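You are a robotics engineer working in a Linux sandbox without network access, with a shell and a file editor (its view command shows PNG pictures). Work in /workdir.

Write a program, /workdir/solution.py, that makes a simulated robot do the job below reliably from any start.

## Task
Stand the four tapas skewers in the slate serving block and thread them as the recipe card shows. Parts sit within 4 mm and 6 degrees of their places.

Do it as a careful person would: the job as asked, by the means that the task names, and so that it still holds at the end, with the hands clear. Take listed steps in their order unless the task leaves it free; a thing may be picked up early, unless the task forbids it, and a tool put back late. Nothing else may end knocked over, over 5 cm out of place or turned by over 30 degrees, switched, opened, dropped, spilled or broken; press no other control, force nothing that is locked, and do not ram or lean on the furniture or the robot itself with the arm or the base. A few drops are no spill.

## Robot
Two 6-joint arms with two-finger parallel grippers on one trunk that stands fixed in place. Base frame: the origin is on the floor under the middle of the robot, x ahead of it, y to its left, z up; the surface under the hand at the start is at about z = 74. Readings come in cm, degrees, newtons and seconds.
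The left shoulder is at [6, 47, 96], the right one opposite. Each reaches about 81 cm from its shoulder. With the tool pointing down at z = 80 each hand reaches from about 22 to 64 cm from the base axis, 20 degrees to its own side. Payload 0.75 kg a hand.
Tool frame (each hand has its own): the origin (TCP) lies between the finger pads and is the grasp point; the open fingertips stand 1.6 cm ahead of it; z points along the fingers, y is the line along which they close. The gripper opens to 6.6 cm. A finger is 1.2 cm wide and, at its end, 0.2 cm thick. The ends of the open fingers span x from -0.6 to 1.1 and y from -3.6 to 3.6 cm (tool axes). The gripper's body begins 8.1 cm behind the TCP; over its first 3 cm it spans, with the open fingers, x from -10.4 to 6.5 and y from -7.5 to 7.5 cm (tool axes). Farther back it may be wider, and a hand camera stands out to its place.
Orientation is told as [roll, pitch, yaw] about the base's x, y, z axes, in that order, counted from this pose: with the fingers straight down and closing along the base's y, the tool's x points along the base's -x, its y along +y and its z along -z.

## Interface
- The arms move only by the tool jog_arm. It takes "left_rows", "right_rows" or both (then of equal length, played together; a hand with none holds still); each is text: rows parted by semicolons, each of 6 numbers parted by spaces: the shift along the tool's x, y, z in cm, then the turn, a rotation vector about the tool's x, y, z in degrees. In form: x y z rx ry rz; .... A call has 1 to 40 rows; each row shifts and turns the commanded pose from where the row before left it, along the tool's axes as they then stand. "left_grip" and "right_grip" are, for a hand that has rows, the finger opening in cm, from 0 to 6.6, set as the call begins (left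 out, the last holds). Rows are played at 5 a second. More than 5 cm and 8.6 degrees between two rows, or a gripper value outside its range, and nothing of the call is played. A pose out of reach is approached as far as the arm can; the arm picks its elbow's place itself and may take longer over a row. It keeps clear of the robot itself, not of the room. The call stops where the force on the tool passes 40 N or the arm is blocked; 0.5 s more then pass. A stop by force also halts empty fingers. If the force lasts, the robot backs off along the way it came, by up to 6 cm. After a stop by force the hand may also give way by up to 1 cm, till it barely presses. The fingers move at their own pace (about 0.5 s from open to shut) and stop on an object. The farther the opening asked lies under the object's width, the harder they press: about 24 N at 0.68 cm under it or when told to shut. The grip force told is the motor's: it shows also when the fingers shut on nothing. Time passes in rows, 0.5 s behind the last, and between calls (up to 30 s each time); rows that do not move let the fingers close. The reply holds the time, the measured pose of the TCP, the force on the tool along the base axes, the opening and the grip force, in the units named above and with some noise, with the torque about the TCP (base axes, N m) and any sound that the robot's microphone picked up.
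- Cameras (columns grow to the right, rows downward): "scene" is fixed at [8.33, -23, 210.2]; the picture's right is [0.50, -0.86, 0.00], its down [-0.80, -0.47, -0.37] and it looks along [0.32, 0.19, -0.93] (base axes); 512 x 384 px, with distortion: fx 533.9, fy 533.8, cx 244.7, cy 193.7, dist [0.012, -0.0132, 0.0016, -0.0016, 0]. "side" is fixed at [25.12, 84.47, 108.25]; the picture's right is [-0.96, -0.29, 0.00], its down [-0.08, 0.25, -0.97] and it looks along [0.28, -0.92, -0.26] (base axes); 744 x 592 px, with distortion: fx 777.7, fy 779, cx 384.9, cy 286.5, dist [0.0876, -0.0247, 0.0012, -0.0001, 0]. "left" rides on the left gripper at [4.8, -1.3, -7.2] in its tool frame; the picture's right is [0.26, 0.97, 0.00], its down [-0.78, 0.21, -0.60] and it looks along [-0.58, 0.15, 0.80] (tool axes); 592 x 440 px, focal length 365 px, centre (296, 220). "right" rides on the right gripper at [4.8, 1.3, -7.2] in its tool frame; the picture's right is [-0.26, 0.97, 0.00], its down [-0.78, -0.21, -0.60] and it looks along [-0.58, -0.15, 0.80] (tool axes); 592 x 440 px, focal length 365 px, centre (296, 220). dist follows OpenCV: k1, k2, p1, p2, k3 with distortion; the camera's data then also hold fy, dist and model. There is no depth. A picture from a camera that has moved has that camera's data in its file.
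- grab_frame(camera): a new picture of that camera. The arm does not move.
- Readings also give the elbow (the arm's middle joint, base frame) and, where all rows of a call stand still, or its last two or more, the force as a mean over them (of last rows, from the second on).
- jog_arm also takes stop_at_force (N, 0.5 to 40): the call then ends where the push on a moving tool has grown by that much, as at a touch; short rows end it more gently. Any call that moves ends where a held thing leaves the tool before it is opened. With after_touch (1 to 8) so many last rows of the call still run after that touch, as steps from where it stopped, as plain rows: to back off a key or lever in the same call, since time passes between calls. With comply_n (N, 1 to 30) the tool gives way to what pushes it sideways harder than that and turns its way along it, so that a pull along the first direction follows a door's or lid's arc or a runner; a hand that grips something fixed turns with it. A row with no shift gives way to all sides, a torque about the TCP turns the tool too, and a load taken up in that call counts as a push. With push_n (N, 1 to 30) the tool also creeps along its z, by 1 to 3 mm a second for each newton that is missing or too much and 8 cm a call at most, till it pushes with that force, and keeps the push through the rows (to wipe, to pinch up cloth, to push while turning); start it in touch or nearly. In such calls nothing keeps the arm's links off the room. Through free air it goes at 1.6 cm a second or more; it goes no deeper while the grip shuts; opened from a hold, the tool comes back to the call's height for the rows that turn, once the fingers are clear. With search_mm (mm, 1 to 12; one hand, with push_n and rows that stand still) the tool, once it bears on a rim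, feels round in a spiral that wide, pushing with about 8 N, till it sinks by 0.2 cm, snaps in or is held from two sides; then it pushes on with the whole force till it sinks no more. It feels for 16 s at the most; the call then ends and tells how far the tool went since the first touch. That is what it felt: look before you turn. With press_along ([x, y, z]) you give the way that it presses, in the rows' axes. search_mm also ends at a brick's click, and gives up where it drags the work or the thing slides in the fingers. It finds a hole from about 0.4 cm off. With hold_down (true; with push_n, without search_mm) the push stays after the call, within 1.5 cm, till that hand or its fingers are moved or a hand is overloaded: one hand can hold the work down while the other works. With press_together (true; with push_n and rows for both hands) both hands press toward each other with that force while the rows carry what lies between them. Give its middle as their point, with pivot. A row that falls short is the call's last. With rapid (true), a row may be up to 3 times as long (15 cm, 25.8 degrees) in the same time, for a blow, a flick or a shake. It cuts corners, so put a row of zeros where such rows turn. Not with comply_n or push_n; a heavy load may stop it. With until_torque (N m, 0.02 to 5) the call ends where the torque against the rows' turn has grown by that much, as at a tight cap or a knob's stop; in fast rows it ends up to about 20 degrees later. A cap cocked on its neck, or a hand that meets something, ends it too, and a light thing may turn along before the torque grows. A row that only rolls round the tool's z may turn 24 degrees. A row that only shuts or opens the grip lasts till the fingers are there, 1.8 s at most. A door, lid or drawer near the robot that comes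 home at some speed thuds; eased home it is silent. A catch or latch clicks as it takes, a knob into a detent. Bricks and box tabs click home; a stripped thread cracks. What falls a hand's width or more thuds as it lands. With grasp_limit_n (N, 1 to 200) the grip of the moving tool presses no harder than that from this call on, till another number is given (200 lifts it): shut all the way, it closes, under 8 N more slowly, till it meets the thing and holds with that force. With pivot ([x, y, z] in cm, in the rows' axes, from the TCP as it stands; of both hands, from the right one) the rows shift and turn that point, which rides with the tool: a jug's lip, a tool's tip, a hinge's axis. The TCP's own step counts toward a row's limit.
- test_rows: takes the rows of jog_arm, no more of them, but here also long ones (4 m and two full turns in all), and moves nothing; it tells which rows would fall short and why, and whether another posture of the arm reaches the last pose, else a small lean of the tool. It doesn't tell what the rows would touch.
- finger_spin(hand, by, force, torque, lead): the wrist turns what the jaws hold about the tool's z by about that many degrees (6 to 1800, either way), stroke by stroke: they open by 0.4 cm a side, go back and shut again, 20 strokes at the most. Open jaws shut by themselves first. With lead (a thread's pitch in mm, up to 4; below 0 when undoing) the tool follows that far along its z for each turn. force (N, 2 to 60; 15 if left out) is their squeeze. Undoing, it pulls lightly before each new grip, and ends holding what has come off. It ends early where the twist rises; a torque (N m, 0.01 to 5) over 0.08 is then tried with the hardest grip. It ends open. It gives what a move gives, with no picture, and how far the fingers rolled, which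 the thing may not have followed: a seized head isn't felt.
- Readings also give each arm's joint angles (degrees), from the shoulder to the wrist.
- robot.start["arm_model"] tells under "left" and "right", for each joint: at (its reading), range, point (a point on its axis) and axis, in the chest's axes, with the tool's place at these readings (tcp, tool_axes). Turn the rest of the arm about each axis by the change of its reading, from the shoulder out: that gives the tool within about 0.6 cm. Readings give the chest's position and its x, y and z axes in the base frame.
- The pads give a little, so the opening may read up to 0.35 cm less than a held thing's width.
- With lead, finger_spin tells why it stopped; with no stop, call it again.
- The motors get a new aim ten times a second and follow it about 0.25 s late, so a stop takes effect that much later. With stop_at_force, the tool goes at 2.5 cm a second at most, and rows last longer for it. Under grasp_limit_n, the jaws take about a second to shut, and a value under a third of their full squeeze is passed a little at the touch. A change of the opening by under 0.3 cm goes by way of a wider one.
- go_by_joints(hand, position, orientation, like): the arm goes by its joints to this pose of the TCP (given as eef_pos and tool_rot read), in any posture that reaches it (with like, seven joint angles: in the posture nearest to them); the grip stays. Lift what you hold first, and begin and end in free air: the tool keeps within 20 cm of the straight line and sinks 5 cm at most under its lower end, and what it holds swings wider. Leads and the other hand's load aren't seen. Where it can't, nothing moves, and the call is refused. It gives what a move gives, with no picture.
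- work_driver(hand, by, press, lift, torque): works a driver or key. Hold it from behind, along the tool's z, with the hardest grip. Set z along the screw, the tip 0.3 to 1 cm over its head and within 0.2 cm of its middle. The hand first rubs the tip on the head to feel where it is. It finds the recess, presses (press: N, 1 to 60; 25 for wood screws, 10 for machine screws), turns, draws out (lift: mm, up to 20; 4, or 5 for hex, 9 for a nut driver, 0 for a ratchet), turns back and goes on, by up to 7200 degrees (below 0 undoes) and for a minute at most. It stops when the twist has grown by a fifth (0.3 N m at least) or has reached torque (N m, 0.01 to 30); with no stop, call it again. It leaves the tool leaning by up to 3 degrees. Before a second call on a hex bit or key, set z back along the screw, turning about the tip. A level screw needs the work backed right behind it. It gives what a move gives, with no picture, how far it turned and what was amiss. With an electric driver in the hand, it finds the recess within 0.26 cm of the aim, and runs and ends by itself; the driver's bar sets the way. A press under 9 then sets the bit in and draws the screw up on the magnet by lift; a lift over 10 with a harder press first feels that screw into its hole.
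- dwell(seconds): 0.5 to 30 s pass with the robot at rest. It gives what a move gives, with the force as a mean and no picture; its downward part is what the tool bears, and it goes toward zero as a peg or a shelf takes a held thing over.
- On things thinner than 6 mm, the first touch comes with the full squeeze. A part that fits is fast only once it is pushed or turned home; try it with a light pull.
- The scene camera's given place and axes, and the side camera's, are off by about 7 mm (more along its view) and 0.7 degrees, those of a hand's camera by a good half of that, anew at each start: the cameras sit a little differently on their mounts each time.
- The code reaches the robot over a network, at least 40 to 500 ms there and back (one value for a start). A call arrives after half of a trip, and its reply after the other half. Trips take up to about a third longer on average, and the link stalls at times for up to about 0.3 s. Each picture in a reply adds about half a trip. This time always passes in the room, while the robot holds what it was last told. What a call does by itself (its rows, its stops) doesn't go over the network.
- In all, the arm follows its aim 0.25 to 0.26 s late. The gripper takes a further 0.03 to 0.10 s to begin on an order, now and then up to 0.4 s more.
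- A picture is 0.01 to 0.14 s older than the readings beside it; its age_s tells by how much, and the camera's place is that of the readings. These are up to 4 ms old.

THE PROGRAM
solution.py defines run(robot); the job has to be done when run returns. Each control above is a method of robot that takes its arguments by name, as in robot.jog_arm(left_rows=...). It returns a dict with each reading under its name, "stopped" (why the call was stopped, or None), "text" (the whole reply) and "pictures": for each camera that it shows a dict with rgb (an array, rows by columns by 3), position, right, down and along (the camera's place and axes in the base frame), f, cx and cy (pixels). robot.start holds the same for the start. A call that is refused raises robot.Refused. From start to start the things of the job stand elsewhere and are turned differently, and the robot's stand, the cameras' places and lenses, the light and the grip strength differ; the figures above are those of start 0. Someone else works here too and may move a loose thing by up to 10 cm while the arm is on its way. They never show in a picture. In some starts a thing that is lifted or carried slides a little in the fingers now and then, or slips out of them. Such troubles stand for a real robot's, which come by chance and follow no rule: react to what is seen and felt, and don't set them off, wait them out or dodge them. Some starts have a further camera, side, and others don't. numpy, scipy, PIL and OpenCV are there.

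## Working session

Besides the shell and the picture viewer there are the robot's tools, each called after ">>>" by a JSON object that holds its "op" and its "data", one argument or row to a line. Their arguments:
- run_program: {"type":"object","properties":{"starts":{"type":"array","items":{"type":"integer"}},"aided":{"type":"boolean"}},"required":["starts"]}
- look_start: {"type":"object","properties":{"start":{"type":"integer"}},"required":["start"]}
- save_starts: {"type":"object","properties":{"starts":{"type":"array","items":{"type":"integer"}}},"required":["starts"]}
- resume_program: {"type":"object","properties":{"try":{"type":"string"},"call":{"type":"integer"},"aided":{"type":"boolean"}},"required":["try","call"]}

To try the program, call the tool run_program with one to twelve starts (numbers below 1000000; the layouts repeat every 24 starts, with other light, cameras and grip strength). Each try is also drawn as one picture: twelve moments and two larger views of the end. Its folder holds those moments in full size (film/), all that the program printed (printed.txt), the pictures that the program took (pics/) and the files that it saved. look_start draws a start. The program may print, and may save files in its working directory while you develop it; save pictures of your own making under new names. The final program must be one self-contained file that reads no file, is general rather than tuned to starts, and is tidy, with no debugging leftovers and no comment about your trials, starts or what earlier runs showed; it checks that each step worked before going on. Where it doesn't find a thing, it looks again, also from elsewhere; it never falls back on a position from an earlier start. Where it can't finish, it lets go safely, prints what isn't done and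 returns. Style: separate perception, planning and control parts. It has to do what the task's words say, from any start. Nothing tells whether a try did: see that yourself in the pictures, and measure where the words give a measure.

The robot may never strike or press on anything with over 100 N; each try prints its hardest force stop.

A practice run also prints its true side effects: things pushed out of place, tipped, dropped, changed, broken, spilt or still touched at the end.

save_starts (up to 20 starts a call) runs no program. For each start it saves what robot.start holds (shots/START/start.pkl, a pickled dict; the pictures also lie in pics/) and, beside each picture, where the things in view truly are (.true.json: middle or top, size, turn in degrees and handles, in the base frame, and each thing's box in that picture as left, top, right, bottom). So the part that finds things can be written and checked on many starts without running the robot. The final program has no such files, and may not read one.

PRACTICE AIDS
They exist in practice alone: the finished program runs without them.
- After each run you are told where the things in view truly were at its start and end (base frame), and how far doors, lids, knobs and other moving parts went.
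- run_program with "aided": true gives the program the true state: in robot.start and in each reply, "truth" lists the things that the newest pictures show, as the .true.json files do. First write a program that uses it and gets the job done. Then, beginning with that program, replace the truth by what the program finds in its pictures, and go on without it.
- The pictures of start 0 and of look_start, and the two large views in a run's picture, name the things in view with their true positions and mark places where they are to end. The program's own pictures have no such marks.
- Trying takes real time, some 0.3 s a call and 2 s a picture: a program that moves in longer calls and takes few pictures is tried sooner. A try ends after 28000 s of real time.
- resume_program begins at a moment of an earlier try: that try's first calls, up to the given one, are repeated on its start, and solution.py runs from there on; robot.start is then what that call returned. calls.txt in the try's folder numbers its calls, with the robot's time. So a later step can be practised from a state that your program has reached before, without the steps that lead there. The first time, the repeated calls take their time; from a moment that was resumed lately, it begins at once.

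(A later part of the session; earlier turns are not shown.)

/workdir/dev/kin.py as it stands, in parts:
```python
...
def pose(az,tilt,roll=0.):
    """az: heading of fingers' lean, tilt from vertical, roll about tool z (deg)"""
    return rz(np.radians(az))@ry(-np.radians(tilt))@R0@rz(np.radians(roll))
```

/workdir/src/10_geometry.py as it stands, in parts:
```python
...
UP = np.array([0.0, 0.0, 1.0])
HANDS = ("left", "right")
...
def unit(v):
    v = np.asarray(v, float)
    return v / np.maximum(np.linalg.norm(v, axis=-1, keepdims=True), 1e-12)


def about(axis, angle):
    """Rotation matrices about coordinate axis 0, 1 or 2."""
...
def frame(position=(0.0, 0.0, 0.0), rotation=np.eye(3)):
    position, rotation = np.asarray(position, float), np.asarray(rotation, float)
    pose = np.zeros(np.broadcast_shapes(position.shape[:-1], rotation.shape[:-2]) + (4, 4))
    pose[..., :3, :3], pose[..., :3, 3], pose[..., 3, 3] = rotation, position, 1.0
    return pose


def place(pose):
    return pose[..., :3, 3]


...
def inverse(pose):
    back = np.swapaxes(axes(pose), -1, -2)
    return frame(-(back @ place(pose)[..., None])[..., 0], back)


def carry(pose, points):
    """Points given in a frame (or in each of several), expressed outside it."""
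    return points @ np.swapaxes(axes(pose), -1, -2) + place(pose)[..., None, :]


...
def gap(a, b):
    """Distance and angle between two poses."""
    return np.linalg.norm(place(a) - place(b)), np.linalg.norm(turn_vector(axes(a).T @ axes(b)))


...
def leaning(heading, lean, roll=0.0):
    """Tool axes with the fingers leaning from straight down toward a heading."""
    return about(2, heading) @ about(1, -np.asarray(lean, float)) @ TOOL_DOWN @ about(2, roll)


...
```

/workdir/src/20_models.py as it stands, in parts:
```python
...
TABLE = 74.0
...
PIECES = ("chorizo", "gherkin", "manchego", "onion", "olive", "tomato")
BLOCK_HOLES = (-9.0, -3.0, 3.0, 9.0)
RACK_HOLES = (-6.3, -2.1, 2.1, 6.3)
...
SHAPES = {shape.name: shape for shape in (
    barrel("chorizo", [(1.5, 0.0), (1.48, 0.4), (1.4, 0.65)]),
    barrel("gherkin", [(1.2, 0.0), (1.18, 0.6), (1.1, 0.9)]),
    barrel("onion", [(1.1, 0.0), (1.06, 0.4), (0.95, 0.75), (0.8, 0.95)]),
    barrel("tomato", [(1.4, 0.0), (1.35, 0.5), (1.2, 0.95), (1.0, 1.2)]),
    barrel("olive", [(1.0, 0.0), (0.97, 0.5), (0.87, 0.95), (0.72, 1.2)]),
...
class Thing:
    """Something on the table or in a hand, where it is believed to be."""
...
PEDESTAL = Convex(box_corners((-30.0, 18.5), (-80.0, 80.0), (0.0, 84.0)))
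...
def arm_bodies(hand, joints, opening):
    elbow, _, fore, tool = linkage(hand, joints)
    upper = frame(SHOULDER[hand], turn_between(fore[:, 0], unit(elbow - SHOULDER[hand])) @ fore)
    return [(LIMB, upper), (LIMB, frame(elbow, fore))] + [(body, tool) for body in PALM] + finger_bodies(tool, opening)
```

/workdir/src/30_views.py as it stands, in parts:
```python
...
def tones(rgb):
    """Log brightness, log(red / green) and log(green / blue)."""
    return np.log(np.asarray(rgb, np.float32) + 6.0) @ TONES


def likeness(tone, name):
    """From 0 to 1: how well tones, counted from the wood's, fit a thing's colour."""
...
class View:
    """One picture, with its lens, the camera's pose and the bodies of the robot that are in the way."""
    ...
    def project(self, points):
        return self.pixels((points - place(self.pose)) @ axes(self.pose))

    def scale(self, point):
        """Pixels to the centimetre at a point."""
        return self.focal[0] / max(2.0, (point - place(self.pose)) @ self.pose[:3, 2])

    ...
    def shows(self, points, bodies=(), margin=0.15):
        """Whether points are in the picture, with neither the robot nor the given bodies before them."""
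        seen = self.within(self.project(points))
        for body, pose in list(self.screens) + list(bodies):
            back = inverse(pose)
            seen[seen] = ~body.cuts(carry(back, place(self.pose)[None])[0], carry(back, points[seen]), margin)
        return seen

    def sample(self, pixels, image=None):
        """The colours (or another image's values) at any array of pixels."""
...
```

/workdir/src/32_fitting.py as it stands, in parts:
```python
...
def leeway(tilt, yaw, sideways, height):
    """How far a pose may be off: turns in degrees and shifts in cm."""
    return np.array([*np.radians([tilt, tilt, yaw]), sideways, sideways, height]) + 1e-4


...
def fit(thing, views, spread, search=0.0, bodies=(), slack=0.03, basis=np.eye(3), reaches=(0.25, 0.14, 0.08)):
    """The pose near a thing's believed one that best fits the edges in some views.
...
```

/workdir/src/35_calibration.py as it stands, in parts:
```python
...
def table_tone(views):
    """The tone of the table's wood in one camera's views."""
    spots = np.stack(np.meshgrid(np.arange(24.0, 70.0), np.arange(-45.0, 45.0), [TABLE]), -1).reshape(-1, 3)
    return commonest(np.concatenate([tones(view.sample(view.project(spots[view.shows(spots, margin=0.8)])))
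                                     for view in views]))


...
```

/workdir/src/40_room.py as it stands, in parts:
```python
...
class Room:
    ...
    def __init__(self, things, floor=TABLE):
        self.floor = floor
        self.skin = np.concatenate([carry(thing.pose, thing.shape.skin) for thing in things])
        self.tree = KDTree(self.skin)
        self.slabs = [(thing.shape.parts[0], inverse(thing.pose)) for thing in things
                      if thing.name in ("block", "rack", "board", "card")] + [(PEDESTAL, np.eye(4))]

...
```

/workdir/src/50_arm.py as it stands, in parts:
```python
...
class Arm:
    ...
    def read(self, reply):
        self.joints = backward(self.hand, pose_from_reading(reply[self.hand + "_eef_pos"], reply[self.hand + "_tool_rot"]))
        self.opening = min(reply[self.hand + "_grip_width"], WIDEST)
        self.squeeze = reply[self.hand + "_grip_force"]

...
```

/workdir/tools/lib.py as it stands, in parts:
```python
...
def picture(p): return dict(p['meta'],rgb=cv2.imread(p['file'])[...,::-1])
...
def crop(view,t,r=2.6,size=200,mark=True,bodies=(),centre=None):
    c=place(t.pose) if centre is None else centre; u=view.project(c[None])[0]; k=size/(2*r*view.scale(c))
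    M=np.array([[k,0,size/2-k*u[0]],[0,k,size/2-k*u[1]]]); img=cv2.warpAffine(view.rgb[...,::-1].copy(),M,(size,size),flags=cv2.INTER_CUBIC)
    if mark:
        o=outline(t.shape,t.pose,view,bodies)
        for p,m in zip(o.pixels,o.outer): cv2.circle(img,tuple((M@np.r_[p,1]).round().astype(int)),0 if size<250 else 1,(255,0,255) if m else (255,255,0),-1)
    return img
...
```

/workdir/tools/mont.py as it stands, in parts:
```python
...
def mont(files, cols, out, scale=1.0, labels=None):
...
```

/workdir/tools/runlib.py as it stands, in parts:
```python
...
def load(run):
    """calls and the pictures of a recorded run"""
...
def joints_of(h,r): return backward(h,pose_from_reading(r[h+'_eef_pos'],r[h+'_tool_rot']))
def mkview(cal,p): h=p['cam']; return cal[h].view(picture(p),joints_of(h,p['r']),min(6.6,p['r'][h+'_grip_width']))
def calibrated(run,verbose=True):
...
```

```bash
cd /workdir; cat > src/38_finding.py <<'EOF'


# =============================================================================
# Perception: finding things on the table
# =============================================================================

CELL = 0.5
GRID = np.stack(np.meshgrid(np.arange(16.0, 92.0, CELL), np.arange(-76.0, 70.0, CELL), [0.0], indexing="ij"), -1)[:, :, 0]
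SURE, LIKELY = 0.75, 0.5


def mosaic(views, heights, measure, bodies=()):
    """Maps of the table at given heights: the mean of some measures over the views that show a cell."""
    points = (GRID + np.multiply.outer(heights, UP)).reshape(-1, 3)
    total, maps = np.zeros(len(points)), 0.0
    for view in views:
        seen = view.shows(points, bodies, 0.3)
        sight = place(view.pose) - points[seen]
        weight = sight[:, 2] ** 2 / np.sum(sight * sight, 1)
        values = np.array(measure(view, view.project(points[seen])))
        maps = maps + np.zeros((len(values), len(points)))
        total[seen] += weight
        maps[:, seen] += weight * values
    return (maps / (total + 0.1)).reshape((-1,) + GRID.shape[:2]).astype(np.float32)


def colours(*names):
    def measure(view, pixels):
        tone = view.tone(pixels)
        return [likeness(tone, name) for name in names]
    return measure


def roughness(view, pixels):
    """A measure that shows pale things on a pale board: how sharply the brightness bends."""
    light = tones(view.rgb)[..., 0]
    bend = np.abs(cv2.GaussianBlur(light, (0, 0), 1.5) - cv2.GaussianBlur(light, (0, 0), 4.0))
    return [view.sample(pixels, np.minimum(cv2.GaussianBlur(bend, (0, 0), 2.0) / 0.06, 1.0))]


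def peaks(merit, count, apart):
    """The highest spots of a map, or of a stack of maps, some way apart: layer, place and merit of each."""
    merit, found = merit.reshape((-1,) + GRID.shape[:2]).copy(), []
    for _ in range(count):
        layer, row, column = np.unravel_index(merit.argmax(), merit.shape)
        found.append((layer, GRID[row, column], merit.max()))
        merit[:, np.linalg.norm(GRID - GRID[row, column], axis=-1) < apart] = -1.0
    return found


def slab_guesses(views, name, count, bodies=()):
    """The likeliest poses of a flat-topped thing, or of the card by its foot."""
    half = SHAPES[name].half
    height, middle = half[2], np.zeros(3)
    yaws = np.radians(np.arange(0.0, 180.0, 4.0))
    if name == "card":
        height, middle, half, yaws = 0.0, np.array([2.0, 0.0, 0.0]), np.array([2.0, half[1]]), yaws / 2 - np.pi / 4
    colour, wood = mosaic(views, TABLE + height, colours(name, "wood"), bodies)
    steps = np.arange(-50, 51) * CELL
    offsets = np.stack(np.meshgrid(steps, steps, [0.0], indexing="ij"), -1)[:, :, 0]
    merits = []
    for yaw in yaws:
        local = offsets @ about(2, yaw) - middle
        beyond = (np.abs(local[..., :2]) - half[:2]).max(-1)
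        inside, around = beyond < -0.3, (beyond > 0.3) & (beyond < 2.5) & ((name != "card") | (local[..., 0] < 0))
        inside, around = np.float32(inside / inside.sum()), np.float32(around / around.sum())
        standing_out = cv2.filter2D(colour, -1, inside - around, borderType=cv2.BORDER_CONSTANT)
        on_wood = cv2.filter2D(wood, -1, around, borderType=cv2.BORDER_CONSTANT)
        merits.append(standing_out * np.minimum(1.0, 0.1 + 1.5 * on_wood))
    return [frame(spot + TABLE * UP, about(2, yaws[layer])) for layer, spot, _ in peaks(np.array(merits), count, 10.0)]


def bodies_of(things, but=None):
    return [body for thing in things if thing is not but for body in thing.bodies()]


def best_views(views, thing, bodies, count=4):
    """The views that show most of a thing and from nearest, taken from places apart."""
    points = carry(thing.pose, thing.shape.skin[::len(thing.shape.skin) // 24 + 1])
    merits = np.array([view.shows(points, bodies, -0.2).mean() for view in views])
    merits = (merits > 0.4) * merits**2 * [min(view.scale(points.mean(0)), 25.0) for view in views]
    sights, chosen = unit([place(view.pose) - points.mean(0) for view in views]), []
    while len(chosen) < count and merits.max() > 0.0:
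        chosen.append(merits.argmax())
        merits *= np.minimum(1.0, 0.4 + 1.5 * np.linalg.norm(sights - sights[chosen[-1]], axis=1))
        merits[chosen] = 0.0
    return [views[index] for index in chosen]


def support(spots, slabs):
    """The height of what lies under spots."""
    heights = np.full(spots.shape[:-1], TABLE)
    for slab in (slab for slab in slabs if slab.name != "card"):
        over = np.all(np.abs(carry(inverse(slab.pose), spots)[..., :2]) < slab.shape.half[:2], -1)
        heights[over] = TABLE + slab.shape.half[2]
    return heights


def resting(name, spot, rotation, slabs):
    """The pose of a thing, turned so, that has sunk onto whatever lies under a spot."""
    points = SHAPES[name].points @ rotation.T + spot * [1.0, 1.0, 0.0]
    return frame([*spot[:2], np.max(support(points, slabs) - points[:, 2])], rotation)


def postures(name):
    """The ways in which a piece can come to rest: on an end, on its side or leaning."""
    standing = about(2, np.radians(np.arange(0.0, 90.0, 15.0 if name == "manchego" else 90.0)))
    lying = about(2, np.radians(np.arange(0.0, 180.0, 15.0))) @ about(1, np.pi / 2)
    return standing, lying, about(2, np.radians(np.arange(0.0, 360.0, 30.0))) @ about(1, np.pi / 4)


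def merit_of(found):
    return found.edges


def identify(name, spot, views, things):
    """The best fit of a piece that lies near a spot, in whichever posture."""
    slabs = [thing for thing in things if thing.name in SLABS]
    piece = Thing(name, frame(spot + (support(spot[None], slabs)[0] + 1.0 - spot[2]) * UP))
    bodies = bodies_of([thing for thing in things if thing in slabs or gap(thing.pose, piece.pose)[0] < 12.0])
    views = best_views(views, piece, bodies, 5)
    best = fit(piece, views, leeway(0.0, 30.0, 1.0, 0.5), 1.5, bodies, reaches=(0.4, 0.25))
    spot = place(best.pose)
    for rotations, tilt in zip(postures(name), (2.0, 10.0, 15.0)):
        trials = [fit(Thing(name, frame(spot, rotation)), views, leeway(tilt, 10.0, 0.5, 0.5), 0.0, bodies,
                      reaches=(0.4, 0.25, 0.14, 0.08)) for rotation in rotations]
        best = max([best] + trials, key=merit_of)
        if best.edges > SURE or best.edges < 0.2:
            break
    return best


def piece_spots(views, slabs):
    """Where pieces may lie: for each kind, spots by falling merit."""
    heights, bodies = support(GRID, slabs), bodies_of(slabs)
    maps = mosaic(views, heights + 1.3, colours(*PIECES), bodies)
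    on_board = cv2.erode(np.uint8(np.isclose(heights, TABLE + SHAPES["board"].half[2])), np.ones((3, 3), np.uint8))
    rough = mosaic(views, heights + 0.6, roughness, bodies)[0] * on_board
    spots = {}
    for name, colour in zip(PIECES, maps):
        merit = cv2.GaussianBlur(colour, (0, 0), 1.2) - cv2.GaussianBlur(colour, (0, 0), 5.0)
        if name == "onion":
            merit = np.maximum(merit * (1 - on_board), 0.5 * cv2.GaussianBlur(rough, (0, 0), 1.5))
        spots[name] = [(spot, height) for _, spot, height in peaks(merit, 8, 2.0)]
    return spots
EOF
python3 - <<'EOF'
p='/workdir/src/20_models.py'; s=open(p).read()
s=s.replace('BLOCK_HOLES = ','SLABS = ("card", "block", "rack", "board")\nBLOCK_HOLES = ',1); open(p,'w').write(s)
p='/workdir/src/40_room.py'; s=open(p).read()
s=s.replace('''for thing in things
                      if thing.name in ("block", "rack", "board", "card")] + [(PEDESTAL, np.eye(4))]''','''for thing in things if thing.name in SLABS]
        self.slabs.append((PEDESTAL, np.eye(4)))'''); open(p,'w').write(s)
EOF
cat >> tools/runlib.py <<'EOF'
def surveyed(run):
    cal,b,T,P,off=calibrated(run,False); V=[]
    for p in P:
        if p['cam'] in HANDS:
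            v=mkview(cal,p); o=[h for h in HANDS if h!=p['cam']][0]; v.screens+=arm_bodies(o,joints_of(o,p['r']),6.6); V.append(v)
    p=P[0]; sc=View(picture(p)); sc.screens=[x for h in HANDS for x in arm_bodies(h,joints_of(h,p['r']),6.6)]; sc.wood=table_tone([sc])
    return cal,b,T,V,sc
RUNS=[f'runs/010_start{s}' for s in (1,2,6,11,13,14,15,16,19,21,22,23)]
EOF
cat > /tmp/a.py <<'EOF'
import sys; sys.path.insert(0,'/workdir/tools')
from runlib import *
out={}
for run in RUNS[int(sys.argv[1])::2]:
    cal,b,T,V,sc=surveyed(run); t0=time.time(); slabs=[b]; line=run[-7:]
    card=Thing('card',slab_guesses([sc],'card',1)[0])
    f=fit(card,best_views(V,card,[]),leeway(0,4,2,0),2.,reaches=(1.,.5,.25,.1)); card.pose=f.pose; slabs.append(card); line+=' card %d %.2f %.2f'%(f.views,f.edges,f.colour)
    for name,n in (('rack',1),('board',2)):
        new=[]
        for g in slab_guesses(V,name,n+1,bodies_of(slabs)):
            t=Thing(name,g); f=fit(t,best_views(V,t,bodies_of(slabs)),leeway(0,4,1.5,.1),1.5,bodies_of(slabs),reaches=(1.,.5,.25,.1)); line+=' | %s %d %.2f %.2f z%.2f'%(name,f.views,f.edges,f.colour,f.pose[2,3]-74); new.append(Thing(name,f.pose))
        slabs+=new[:n]
    rack=slabs[2]; sk=[t for t in T if t.name=='skewer']
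    line+='\n   sk '+' '.join(str(carry(inverse(rack.pose),place(k.pose)[None])[0,:2]) for k in sk)
    t1=time.time(); S=piece_spots(V,slabs); print(line,'t %.1f %.1f'%(t1-t0,time.time()-t1))
    def who(s):
        t=min(T,key=lambda t:np.linalg.norm((place(t.pose)-s)[:2])); d=np.linalg.norm((place(t.pose)-s)[:2]); return t.name[:3] if d<1.5 else '?'
    print('   ',' | '.join(n[:3]+': '+' '.join('%s%d'%(who(s).upper() if who(s)==n[:3] else who(s),100*m) for s,m in S[n][:6] if m>.03) for n in PIECES),flush=True)
    pickle.dump([(t.name,t.pose) for t in slabs],open(run+'/slabs.pkl','wb'))
EOF
export OMP_NUM_THREADS=1; python3 /tmp/a.py 0 > /tmp/o0 2>&1 & python3 /tmp/a.py 1 > /tmp/o1 2>&1; wait; cat /tmp/o0 /tmp/o1
```

```text
_start1 card 3 0.88 0.93 | rack 4 0.87 0.29 z-0.04 | rack 4 0.22 0.14 z-0.04 | board 4 0.78 0.81 z-0.28 | board 4 0.83 0.67 z-0.22 | board 4 0.34 0.43 z-0.16
   sk [-6.32 -0.03] [-2.12 -0.03] [ 2.08 -0.02] [ 6.28 -0.02] t 3.9 3.0
    cho: CHO59 CHO54 ?27 tom23 ?18 ?11 | ghe: GHE45 GHE28 ?22 ?20 ?19 ?9 | man: MAN61 MAN58 ?26 ?22 ?22 ?20 | oni: ONI57 ?48 ?44 ?43 ONI42 man42 | oli: OLI43 ?42 OLI37 ghe34 ?33 ghe31 | tom: ?46 TOM40 cho26 cho14 ?11 ?6
_start6 card 0 0.00 0.00 | rack 4 0.87 0.19 z-0.09 | rack 4 0.36 0.09 z-0.11 | board 4 0.92 0.86 z-0.11 | board 4 0.95 0.87 z-0.37 | board 4 0.29 0.50 z-0.08
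   sk [6.32 0.03] [ 2.06 -0.02] [-2.11  0.06] [-6.27  0.03] t 3.8 2.9
    cho: CHO58 CHO52 ?19 tom13 ?11 ?9 | ghe: GHE43 GHE42 man10 ?7 man5 oli5 | man: MAN60 MAN56 ?23 ?20 ?13 ?12 | oni: ONI42 ONI40 ?39 ?37 ?35 ?35 | oli: OLI45 OLI37 ghe31 ghe28 ?24 ?21 | tom: TOM51 ?45 cho23 cho19 ?5 ?4
start13 card 0 0.00 0.00 | rack 4 0.83 0.28 z-0.05 | rack 4 0.34 0.13 z-0.13 | board 4 0.87 0.74 z-0.33 | board 4 0.84 0.81 z-0.22 | board 4 0.27 0.45 z-0.15
   sk [ 6.29 -0.06] [ 2.07 -0.07] [-2.15 -0.09] [-6.38 -0.01] t 3.9 3.1
    cho: CHO61 CHO47 CHO22 tom12 ?11 ?9 | ghe: GHE53 GHE40 ?19 ?16 ?15 ?14 | man: MAN64 MAN58 ?25 ?25 ?18 ?18 | oni: ONI59 cho48 ONI44 ?37 ?37 ?36 | oli: ?50 OLI50 OLI46 ?29 ghe28 ?27 | tom: ?44 TOM39 cho24 ?13 cho12 ?8
start15 card 3 0.84 0.88 | rack 4 0.78 0.32 z-0.03 | rack 4 0.35 0.15 z-0.05 | board 4 0.89 0.84 z-0.34 | board 4 0.88 0.75 z-0.13 | board 4 0.27 0.38 z-0.19
   sk [-6.22  0.05] [-2.08  0.08] [2.13 0.01] [6.36 0.03] t 3.6 3.7
    cho: CHO53 CHO38 ?21 CHO18 tom17 ?11 | ghe: GHE40 GHE40 ?22 ?21 ?17 ?15 | man: MAN60 MAN60 ?26 ?20 ?19 ?18 | oni: ONI44 ?42 ?40 ?34 ?34 ?33 | oli: OLI51 ?48 ?42 ?36 OLI33 ghe30 | tom: TOM42 ?36 cho22 cho15 ?13 ?5
start19 card 4 0.63 0.79 | rack 4 0.83 0.20 z-0.06 | rack 4 0.38 0.10 z-0.12 | board 4 0.87 0.78 z-0.37 | board 4 0.85 0.78 z-0.14 | board 4 0.29 0.40 z-0.17
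   sk [-6.25 -0.  ] [-2.05  0.05] [2.16 0.01] [6.36 0.06] t 5.0 3.2
    cho: CHO51 CHO46 tom17 ?15 ?11 ?10 | ghe: GHE38 GHE37 ?17 ?13 man11 ?10 | man: MAN65 MAN59 ?22 ?18 ?16 ?15 | oni: ONI59 ONI47 ghe46 man45 ?39 ?36 | oli: OLI54 ?46 OLI42 ?27 ?27 ?25 | tom: ?44 TOM44 cho35 cho27 ?6 ?3
start22 card 0 0.00 0.00 | rack 4 0.89 0.20 z-0.16 | rack 4 0.38 0.12 z-0.13 | board 4 0.93 0.75 z-0.29 | board 4 0.82 0.80 z-0.49 | board 4 0.26 0.41 z-0.20
   sk [-6.46 -0.  ] [-2.26 -0.06] [ 1.96 -0.02] [ 6.16 -0.08] t 3.7 2.6
    cho: CHO51 CHO46 tom17 ?16 ?15 ?8 | ghe: GHE51 GHE23 ?22 ?18 ?13 ?10 | man: MAN63 MAN59 ?25 ?17 ?16 ?15 | oni: cho44 ONI40 ?39 ?36 ONI35 ?35 | oli: ?42 OLI42 OLI41 ?29 ?26 ?25 | tom: TOM40 ?39 cho32 cho21 ?6 ?4
_start2 card 3 0.79 0.89 | rack 4 0.86 0.25 z-0.10 | rack 4 0.31 0.11 z-0.06 | board 4 0.88 0.83 z-0.46 | board 4 0.79 0.74 z-0.20 | board 4 0.33 0.30 z-0.16
   sk [ 6.42 -0.19] [ 2.28 -0.21] [-1.9  -0.13] [-6.17 -0.09] t 3.7 2.7
    cho: CHO57 CHO55 CHO24 tom21 ?18 ?13 | ghe: GHE44 GHE36 ?17 ?17 ?13 ?7 | man: MAN66 MAN59 ?29 ?28 ?23 ?20 | oni: cho48 ?46 ?43 ONI43 ?43 ?40 | oli: ?45 OLI43 OLI42 ghe32 ?28 ?23 | tom: ?49 TOM38 cho27 cho26 TOM12 ?7
start11 card 2 0.90 0.86 | rack 4 0.85 0.16 z-0.06 | rack 4 0.36 0.10 z-0.10 | board 4 0.81 0.67 z-0.38 | board 4 0.83 0.71 z-0.36 | board 4 0.30 0.42 z-0.19
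   sk [-6.15 -0.01] [-1.95  0.01] [2.25 0.04] [6.45 0.07] t 3.9 3.1
    cho: CHO57 CHO45 ?13 tom12 ?11 ?10 | ghe: GHE45 GHE31 ?17 ?14 ?12 oli8 | man: MAN57 MAN51 ?32 ?25 ?23 ?19 | oni: ONI51 ?46 oli45 ?39 ONI37 ?37 | oli: OLI48 OLI33 ghe31 ?28 ghe28 ?27 | tom: TOM43 ?39 cho22 cho17 ?13 cho3
start14 card 0 0.00 0.00 | rack 4 0.87 0.34 z-0.08 | rack 4 0.33 0.13 z-0.08 | board 4 0.85 0.72 z-0.10 | board 4 0.90 0.70 z-0.39 | board 4 0.31 0.41 z-0.09
   sk [-6.25  0.06] [-2.03  0.12] [2.15 0.08] [6.36 0.14] t 4.1 2.9
    cho: CHO52 CHO48 ?22 tom15 ?12 ?8 | ghe: GHE48 GHE43 ?16 ?12 ?9 man5 | man: MAN66 MAN60 ?32 ?28 ?26 ?26 | oni: ghe46 man44 ?42 ONI42 ?39 ?38 | oli: OLI43 OLI34 ?27 ?27 ghe24 ?23 | tom: TOM48 cho44 ?43 cho27 ?15 ?7
start16 card 3 0.77 0.88 | rack 4 0.91 0.36 z-0.03 | rack 4 0.38 0.17 z-0.07 | board 4 0.85 0.59 z-0.29 | board 4 0.87 0.79 z-0.31 | board 4 0.25 0.46 z-0.22
   sk [ 6.3 -0. ] [2.09 0.04] [-2.12  0.07] [-6.33  0.01] t 3.3 2.7
    cho: CHO51 CHO51 ?20 ?12 ?8 ?8 | ghe: GHE53 GHE37 ?20 ?17 ?10 ?10 | man: MAN59 MAN54 ?29 ?21 ?19 ?18 | oni: ONI52 ?47 ?42 ?38 ?38 ?36 | oli: OLI50 OLI44 ghe31 ?27 ?27 ?25 | tom: TOM45 ?40 cho30 cho19 ?11 ?10
start21 card 1 0.95 0.86 | rack 4 0.85 0.32 z0.12 | rack 4 0.42 0.15 z-0.06 | board 4 0.80 0.49 z-0.29 | board 4 0.87 0.78 z-0.29 | board 4 0.36 0.53 z-0.09
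   sk [ 6.   -0.15] [ 1.79 -0.15] [-2.41 -0.25] [-6.61 -0.25] t 3.6 2.2
    cho: CHO54 CHO53 ?24 tom18 ?13 CHO12 | ghe: GHE47 GHE35 ?24 ?18 ?15 ?14 | man: MAN62 MAN61 ?41 ?24 ?24 ?22 | oni: oli44 ONI44 ?43 man43 ?39 ONI36 | oli: ?43 OLI42 OLI33 ?32 ?29 ?28 | tom: TOM54 ?37 cho31 cho30 ?9 ?5
start23 card 4 0.80 0.77 | rack 4 0.88 0.26 z-0.08 | rack 4 0.38 0.15 z-0.16 | board 4 0.93 0.73 z-0.30 | board 4 0.78 0.80 z-0.36 | board 4 0.32 0.38 z-0.18
   sk [6.37 0.05] [2.16 0.08] [-2.04  0.12] [-6.22  0.06] t 3.8 2.5
    cho: CHO53 CHO52 tom15 ?13 ?12 ?7 | ghe: GHE37 GHE32 ?23 ?12 ?9 ?6 | man: MAN61 MAN57 ?28 ?27 ?25 ?22 | oni: ONI40 ?39 ?38 ghe36 ?35 ?34 | oli: ?44 OLI44 OLI39 ?35 ?28 ?23 | tom: ?52 TOM48 cho31 cho14 ?8 ?7
```

```bash
cd /workdir; cat > /tmp/a.py <<'EOF'
import sys; sys.path.insert(0,'/workdir/tools')
from runlib import *
ims=[]
for run in ('runs/010_start2','runs/010_start22'):
    cal,b,T,V,sc=surveyed(run); slabs=[Thing(*x) for x in pickle.load(open(run+'/slabs.pkl','rb'))]
    heights,bodies=support(GRID,slabs),bodies_of(slabs)
    rgb=mosaic(V,heights+1.,lambda v,p:v.sample(p).T,bodies)
    m=mosaic(V,heights+1.3,colours('onion','olive'),bodies); r=mosaic(V,heights+.6,roughness,bodies)[0]
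    f=lambda a: cv2.resize(np.uint8(np.clip(a[::-1,::-1],0,255)),None,fx=2,fy=2,interpolation=cv2.INTER_NEAREST)
    g=lambda a: f(np.dstack([a]*3)*255)
    ims+=[f(rgb.transpose(1,2,0)[...,::-1]),g(m[0]),g(r)]
    bd=slabs[3]; vs=best_views(V,bd,[])
    for k in (1.,.99,.98):
      for h in (1.2,1.0):
        SHAPES['board']=slab('board',19*k,14*k,h); t=Thing('board',bd.pose.copy()); t.pose[2,3]=74; q=fit(t,vs,leeway(0,4,1.5,.5),.5); print(k,h,q.pose[2,3]-74,q.edges)
    SHAPES['board']=slab('board',19,14,1.2)
    on=[t for t in T if t.name=='onion' and t.pose[2,3]>75.8][0]
    ims+=[np.hstack([crop(v,on,size=292,r=4,mark=False) for v in best_views(V,on,bodies,4)[i:i+2]]) for i in (0,2)]
    c=carry(bd.pose,np.array([[9.5,7,.6]]))[0]; ims+=[np.hstack([crop(v,bd,size=292,r=3,centre=c) for v in vs[:2]])]
mont(ims,3,'view/a.png')
EOF
OMP_NUM_THREADS=1 python3 /tmp/a.py
```

```text
1.0 1.2 -0.4894080043053748 0.8817735079809513
1.0 1.0 -0.29823075375171015 0.8892476223733519
0.99 1.2 -0.1808387335678816 0.8987757872722476
0.99 1.0 -0.0016372504249346775 0.8708703683536221
0.98 1.2 0.10155843891725169 0.827969790047526
0.98 1.0 0.30341848065631893 0.8683119001115301
1.0 1.2 -0.3027477152733553 0.9294625787821343
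1.0 1.0 -0.09546327872540417 0.9476849230457721
0.99 1.2 0.0022060612293586246 0.9166017248484541
0.99 1.0 0.20667807216486267 0.8973983007261791
0.98 1.2 0.3014374028185216 0.8596030692522487
0.98 1.0 0.5075173119934817 0.7999910771047616
```

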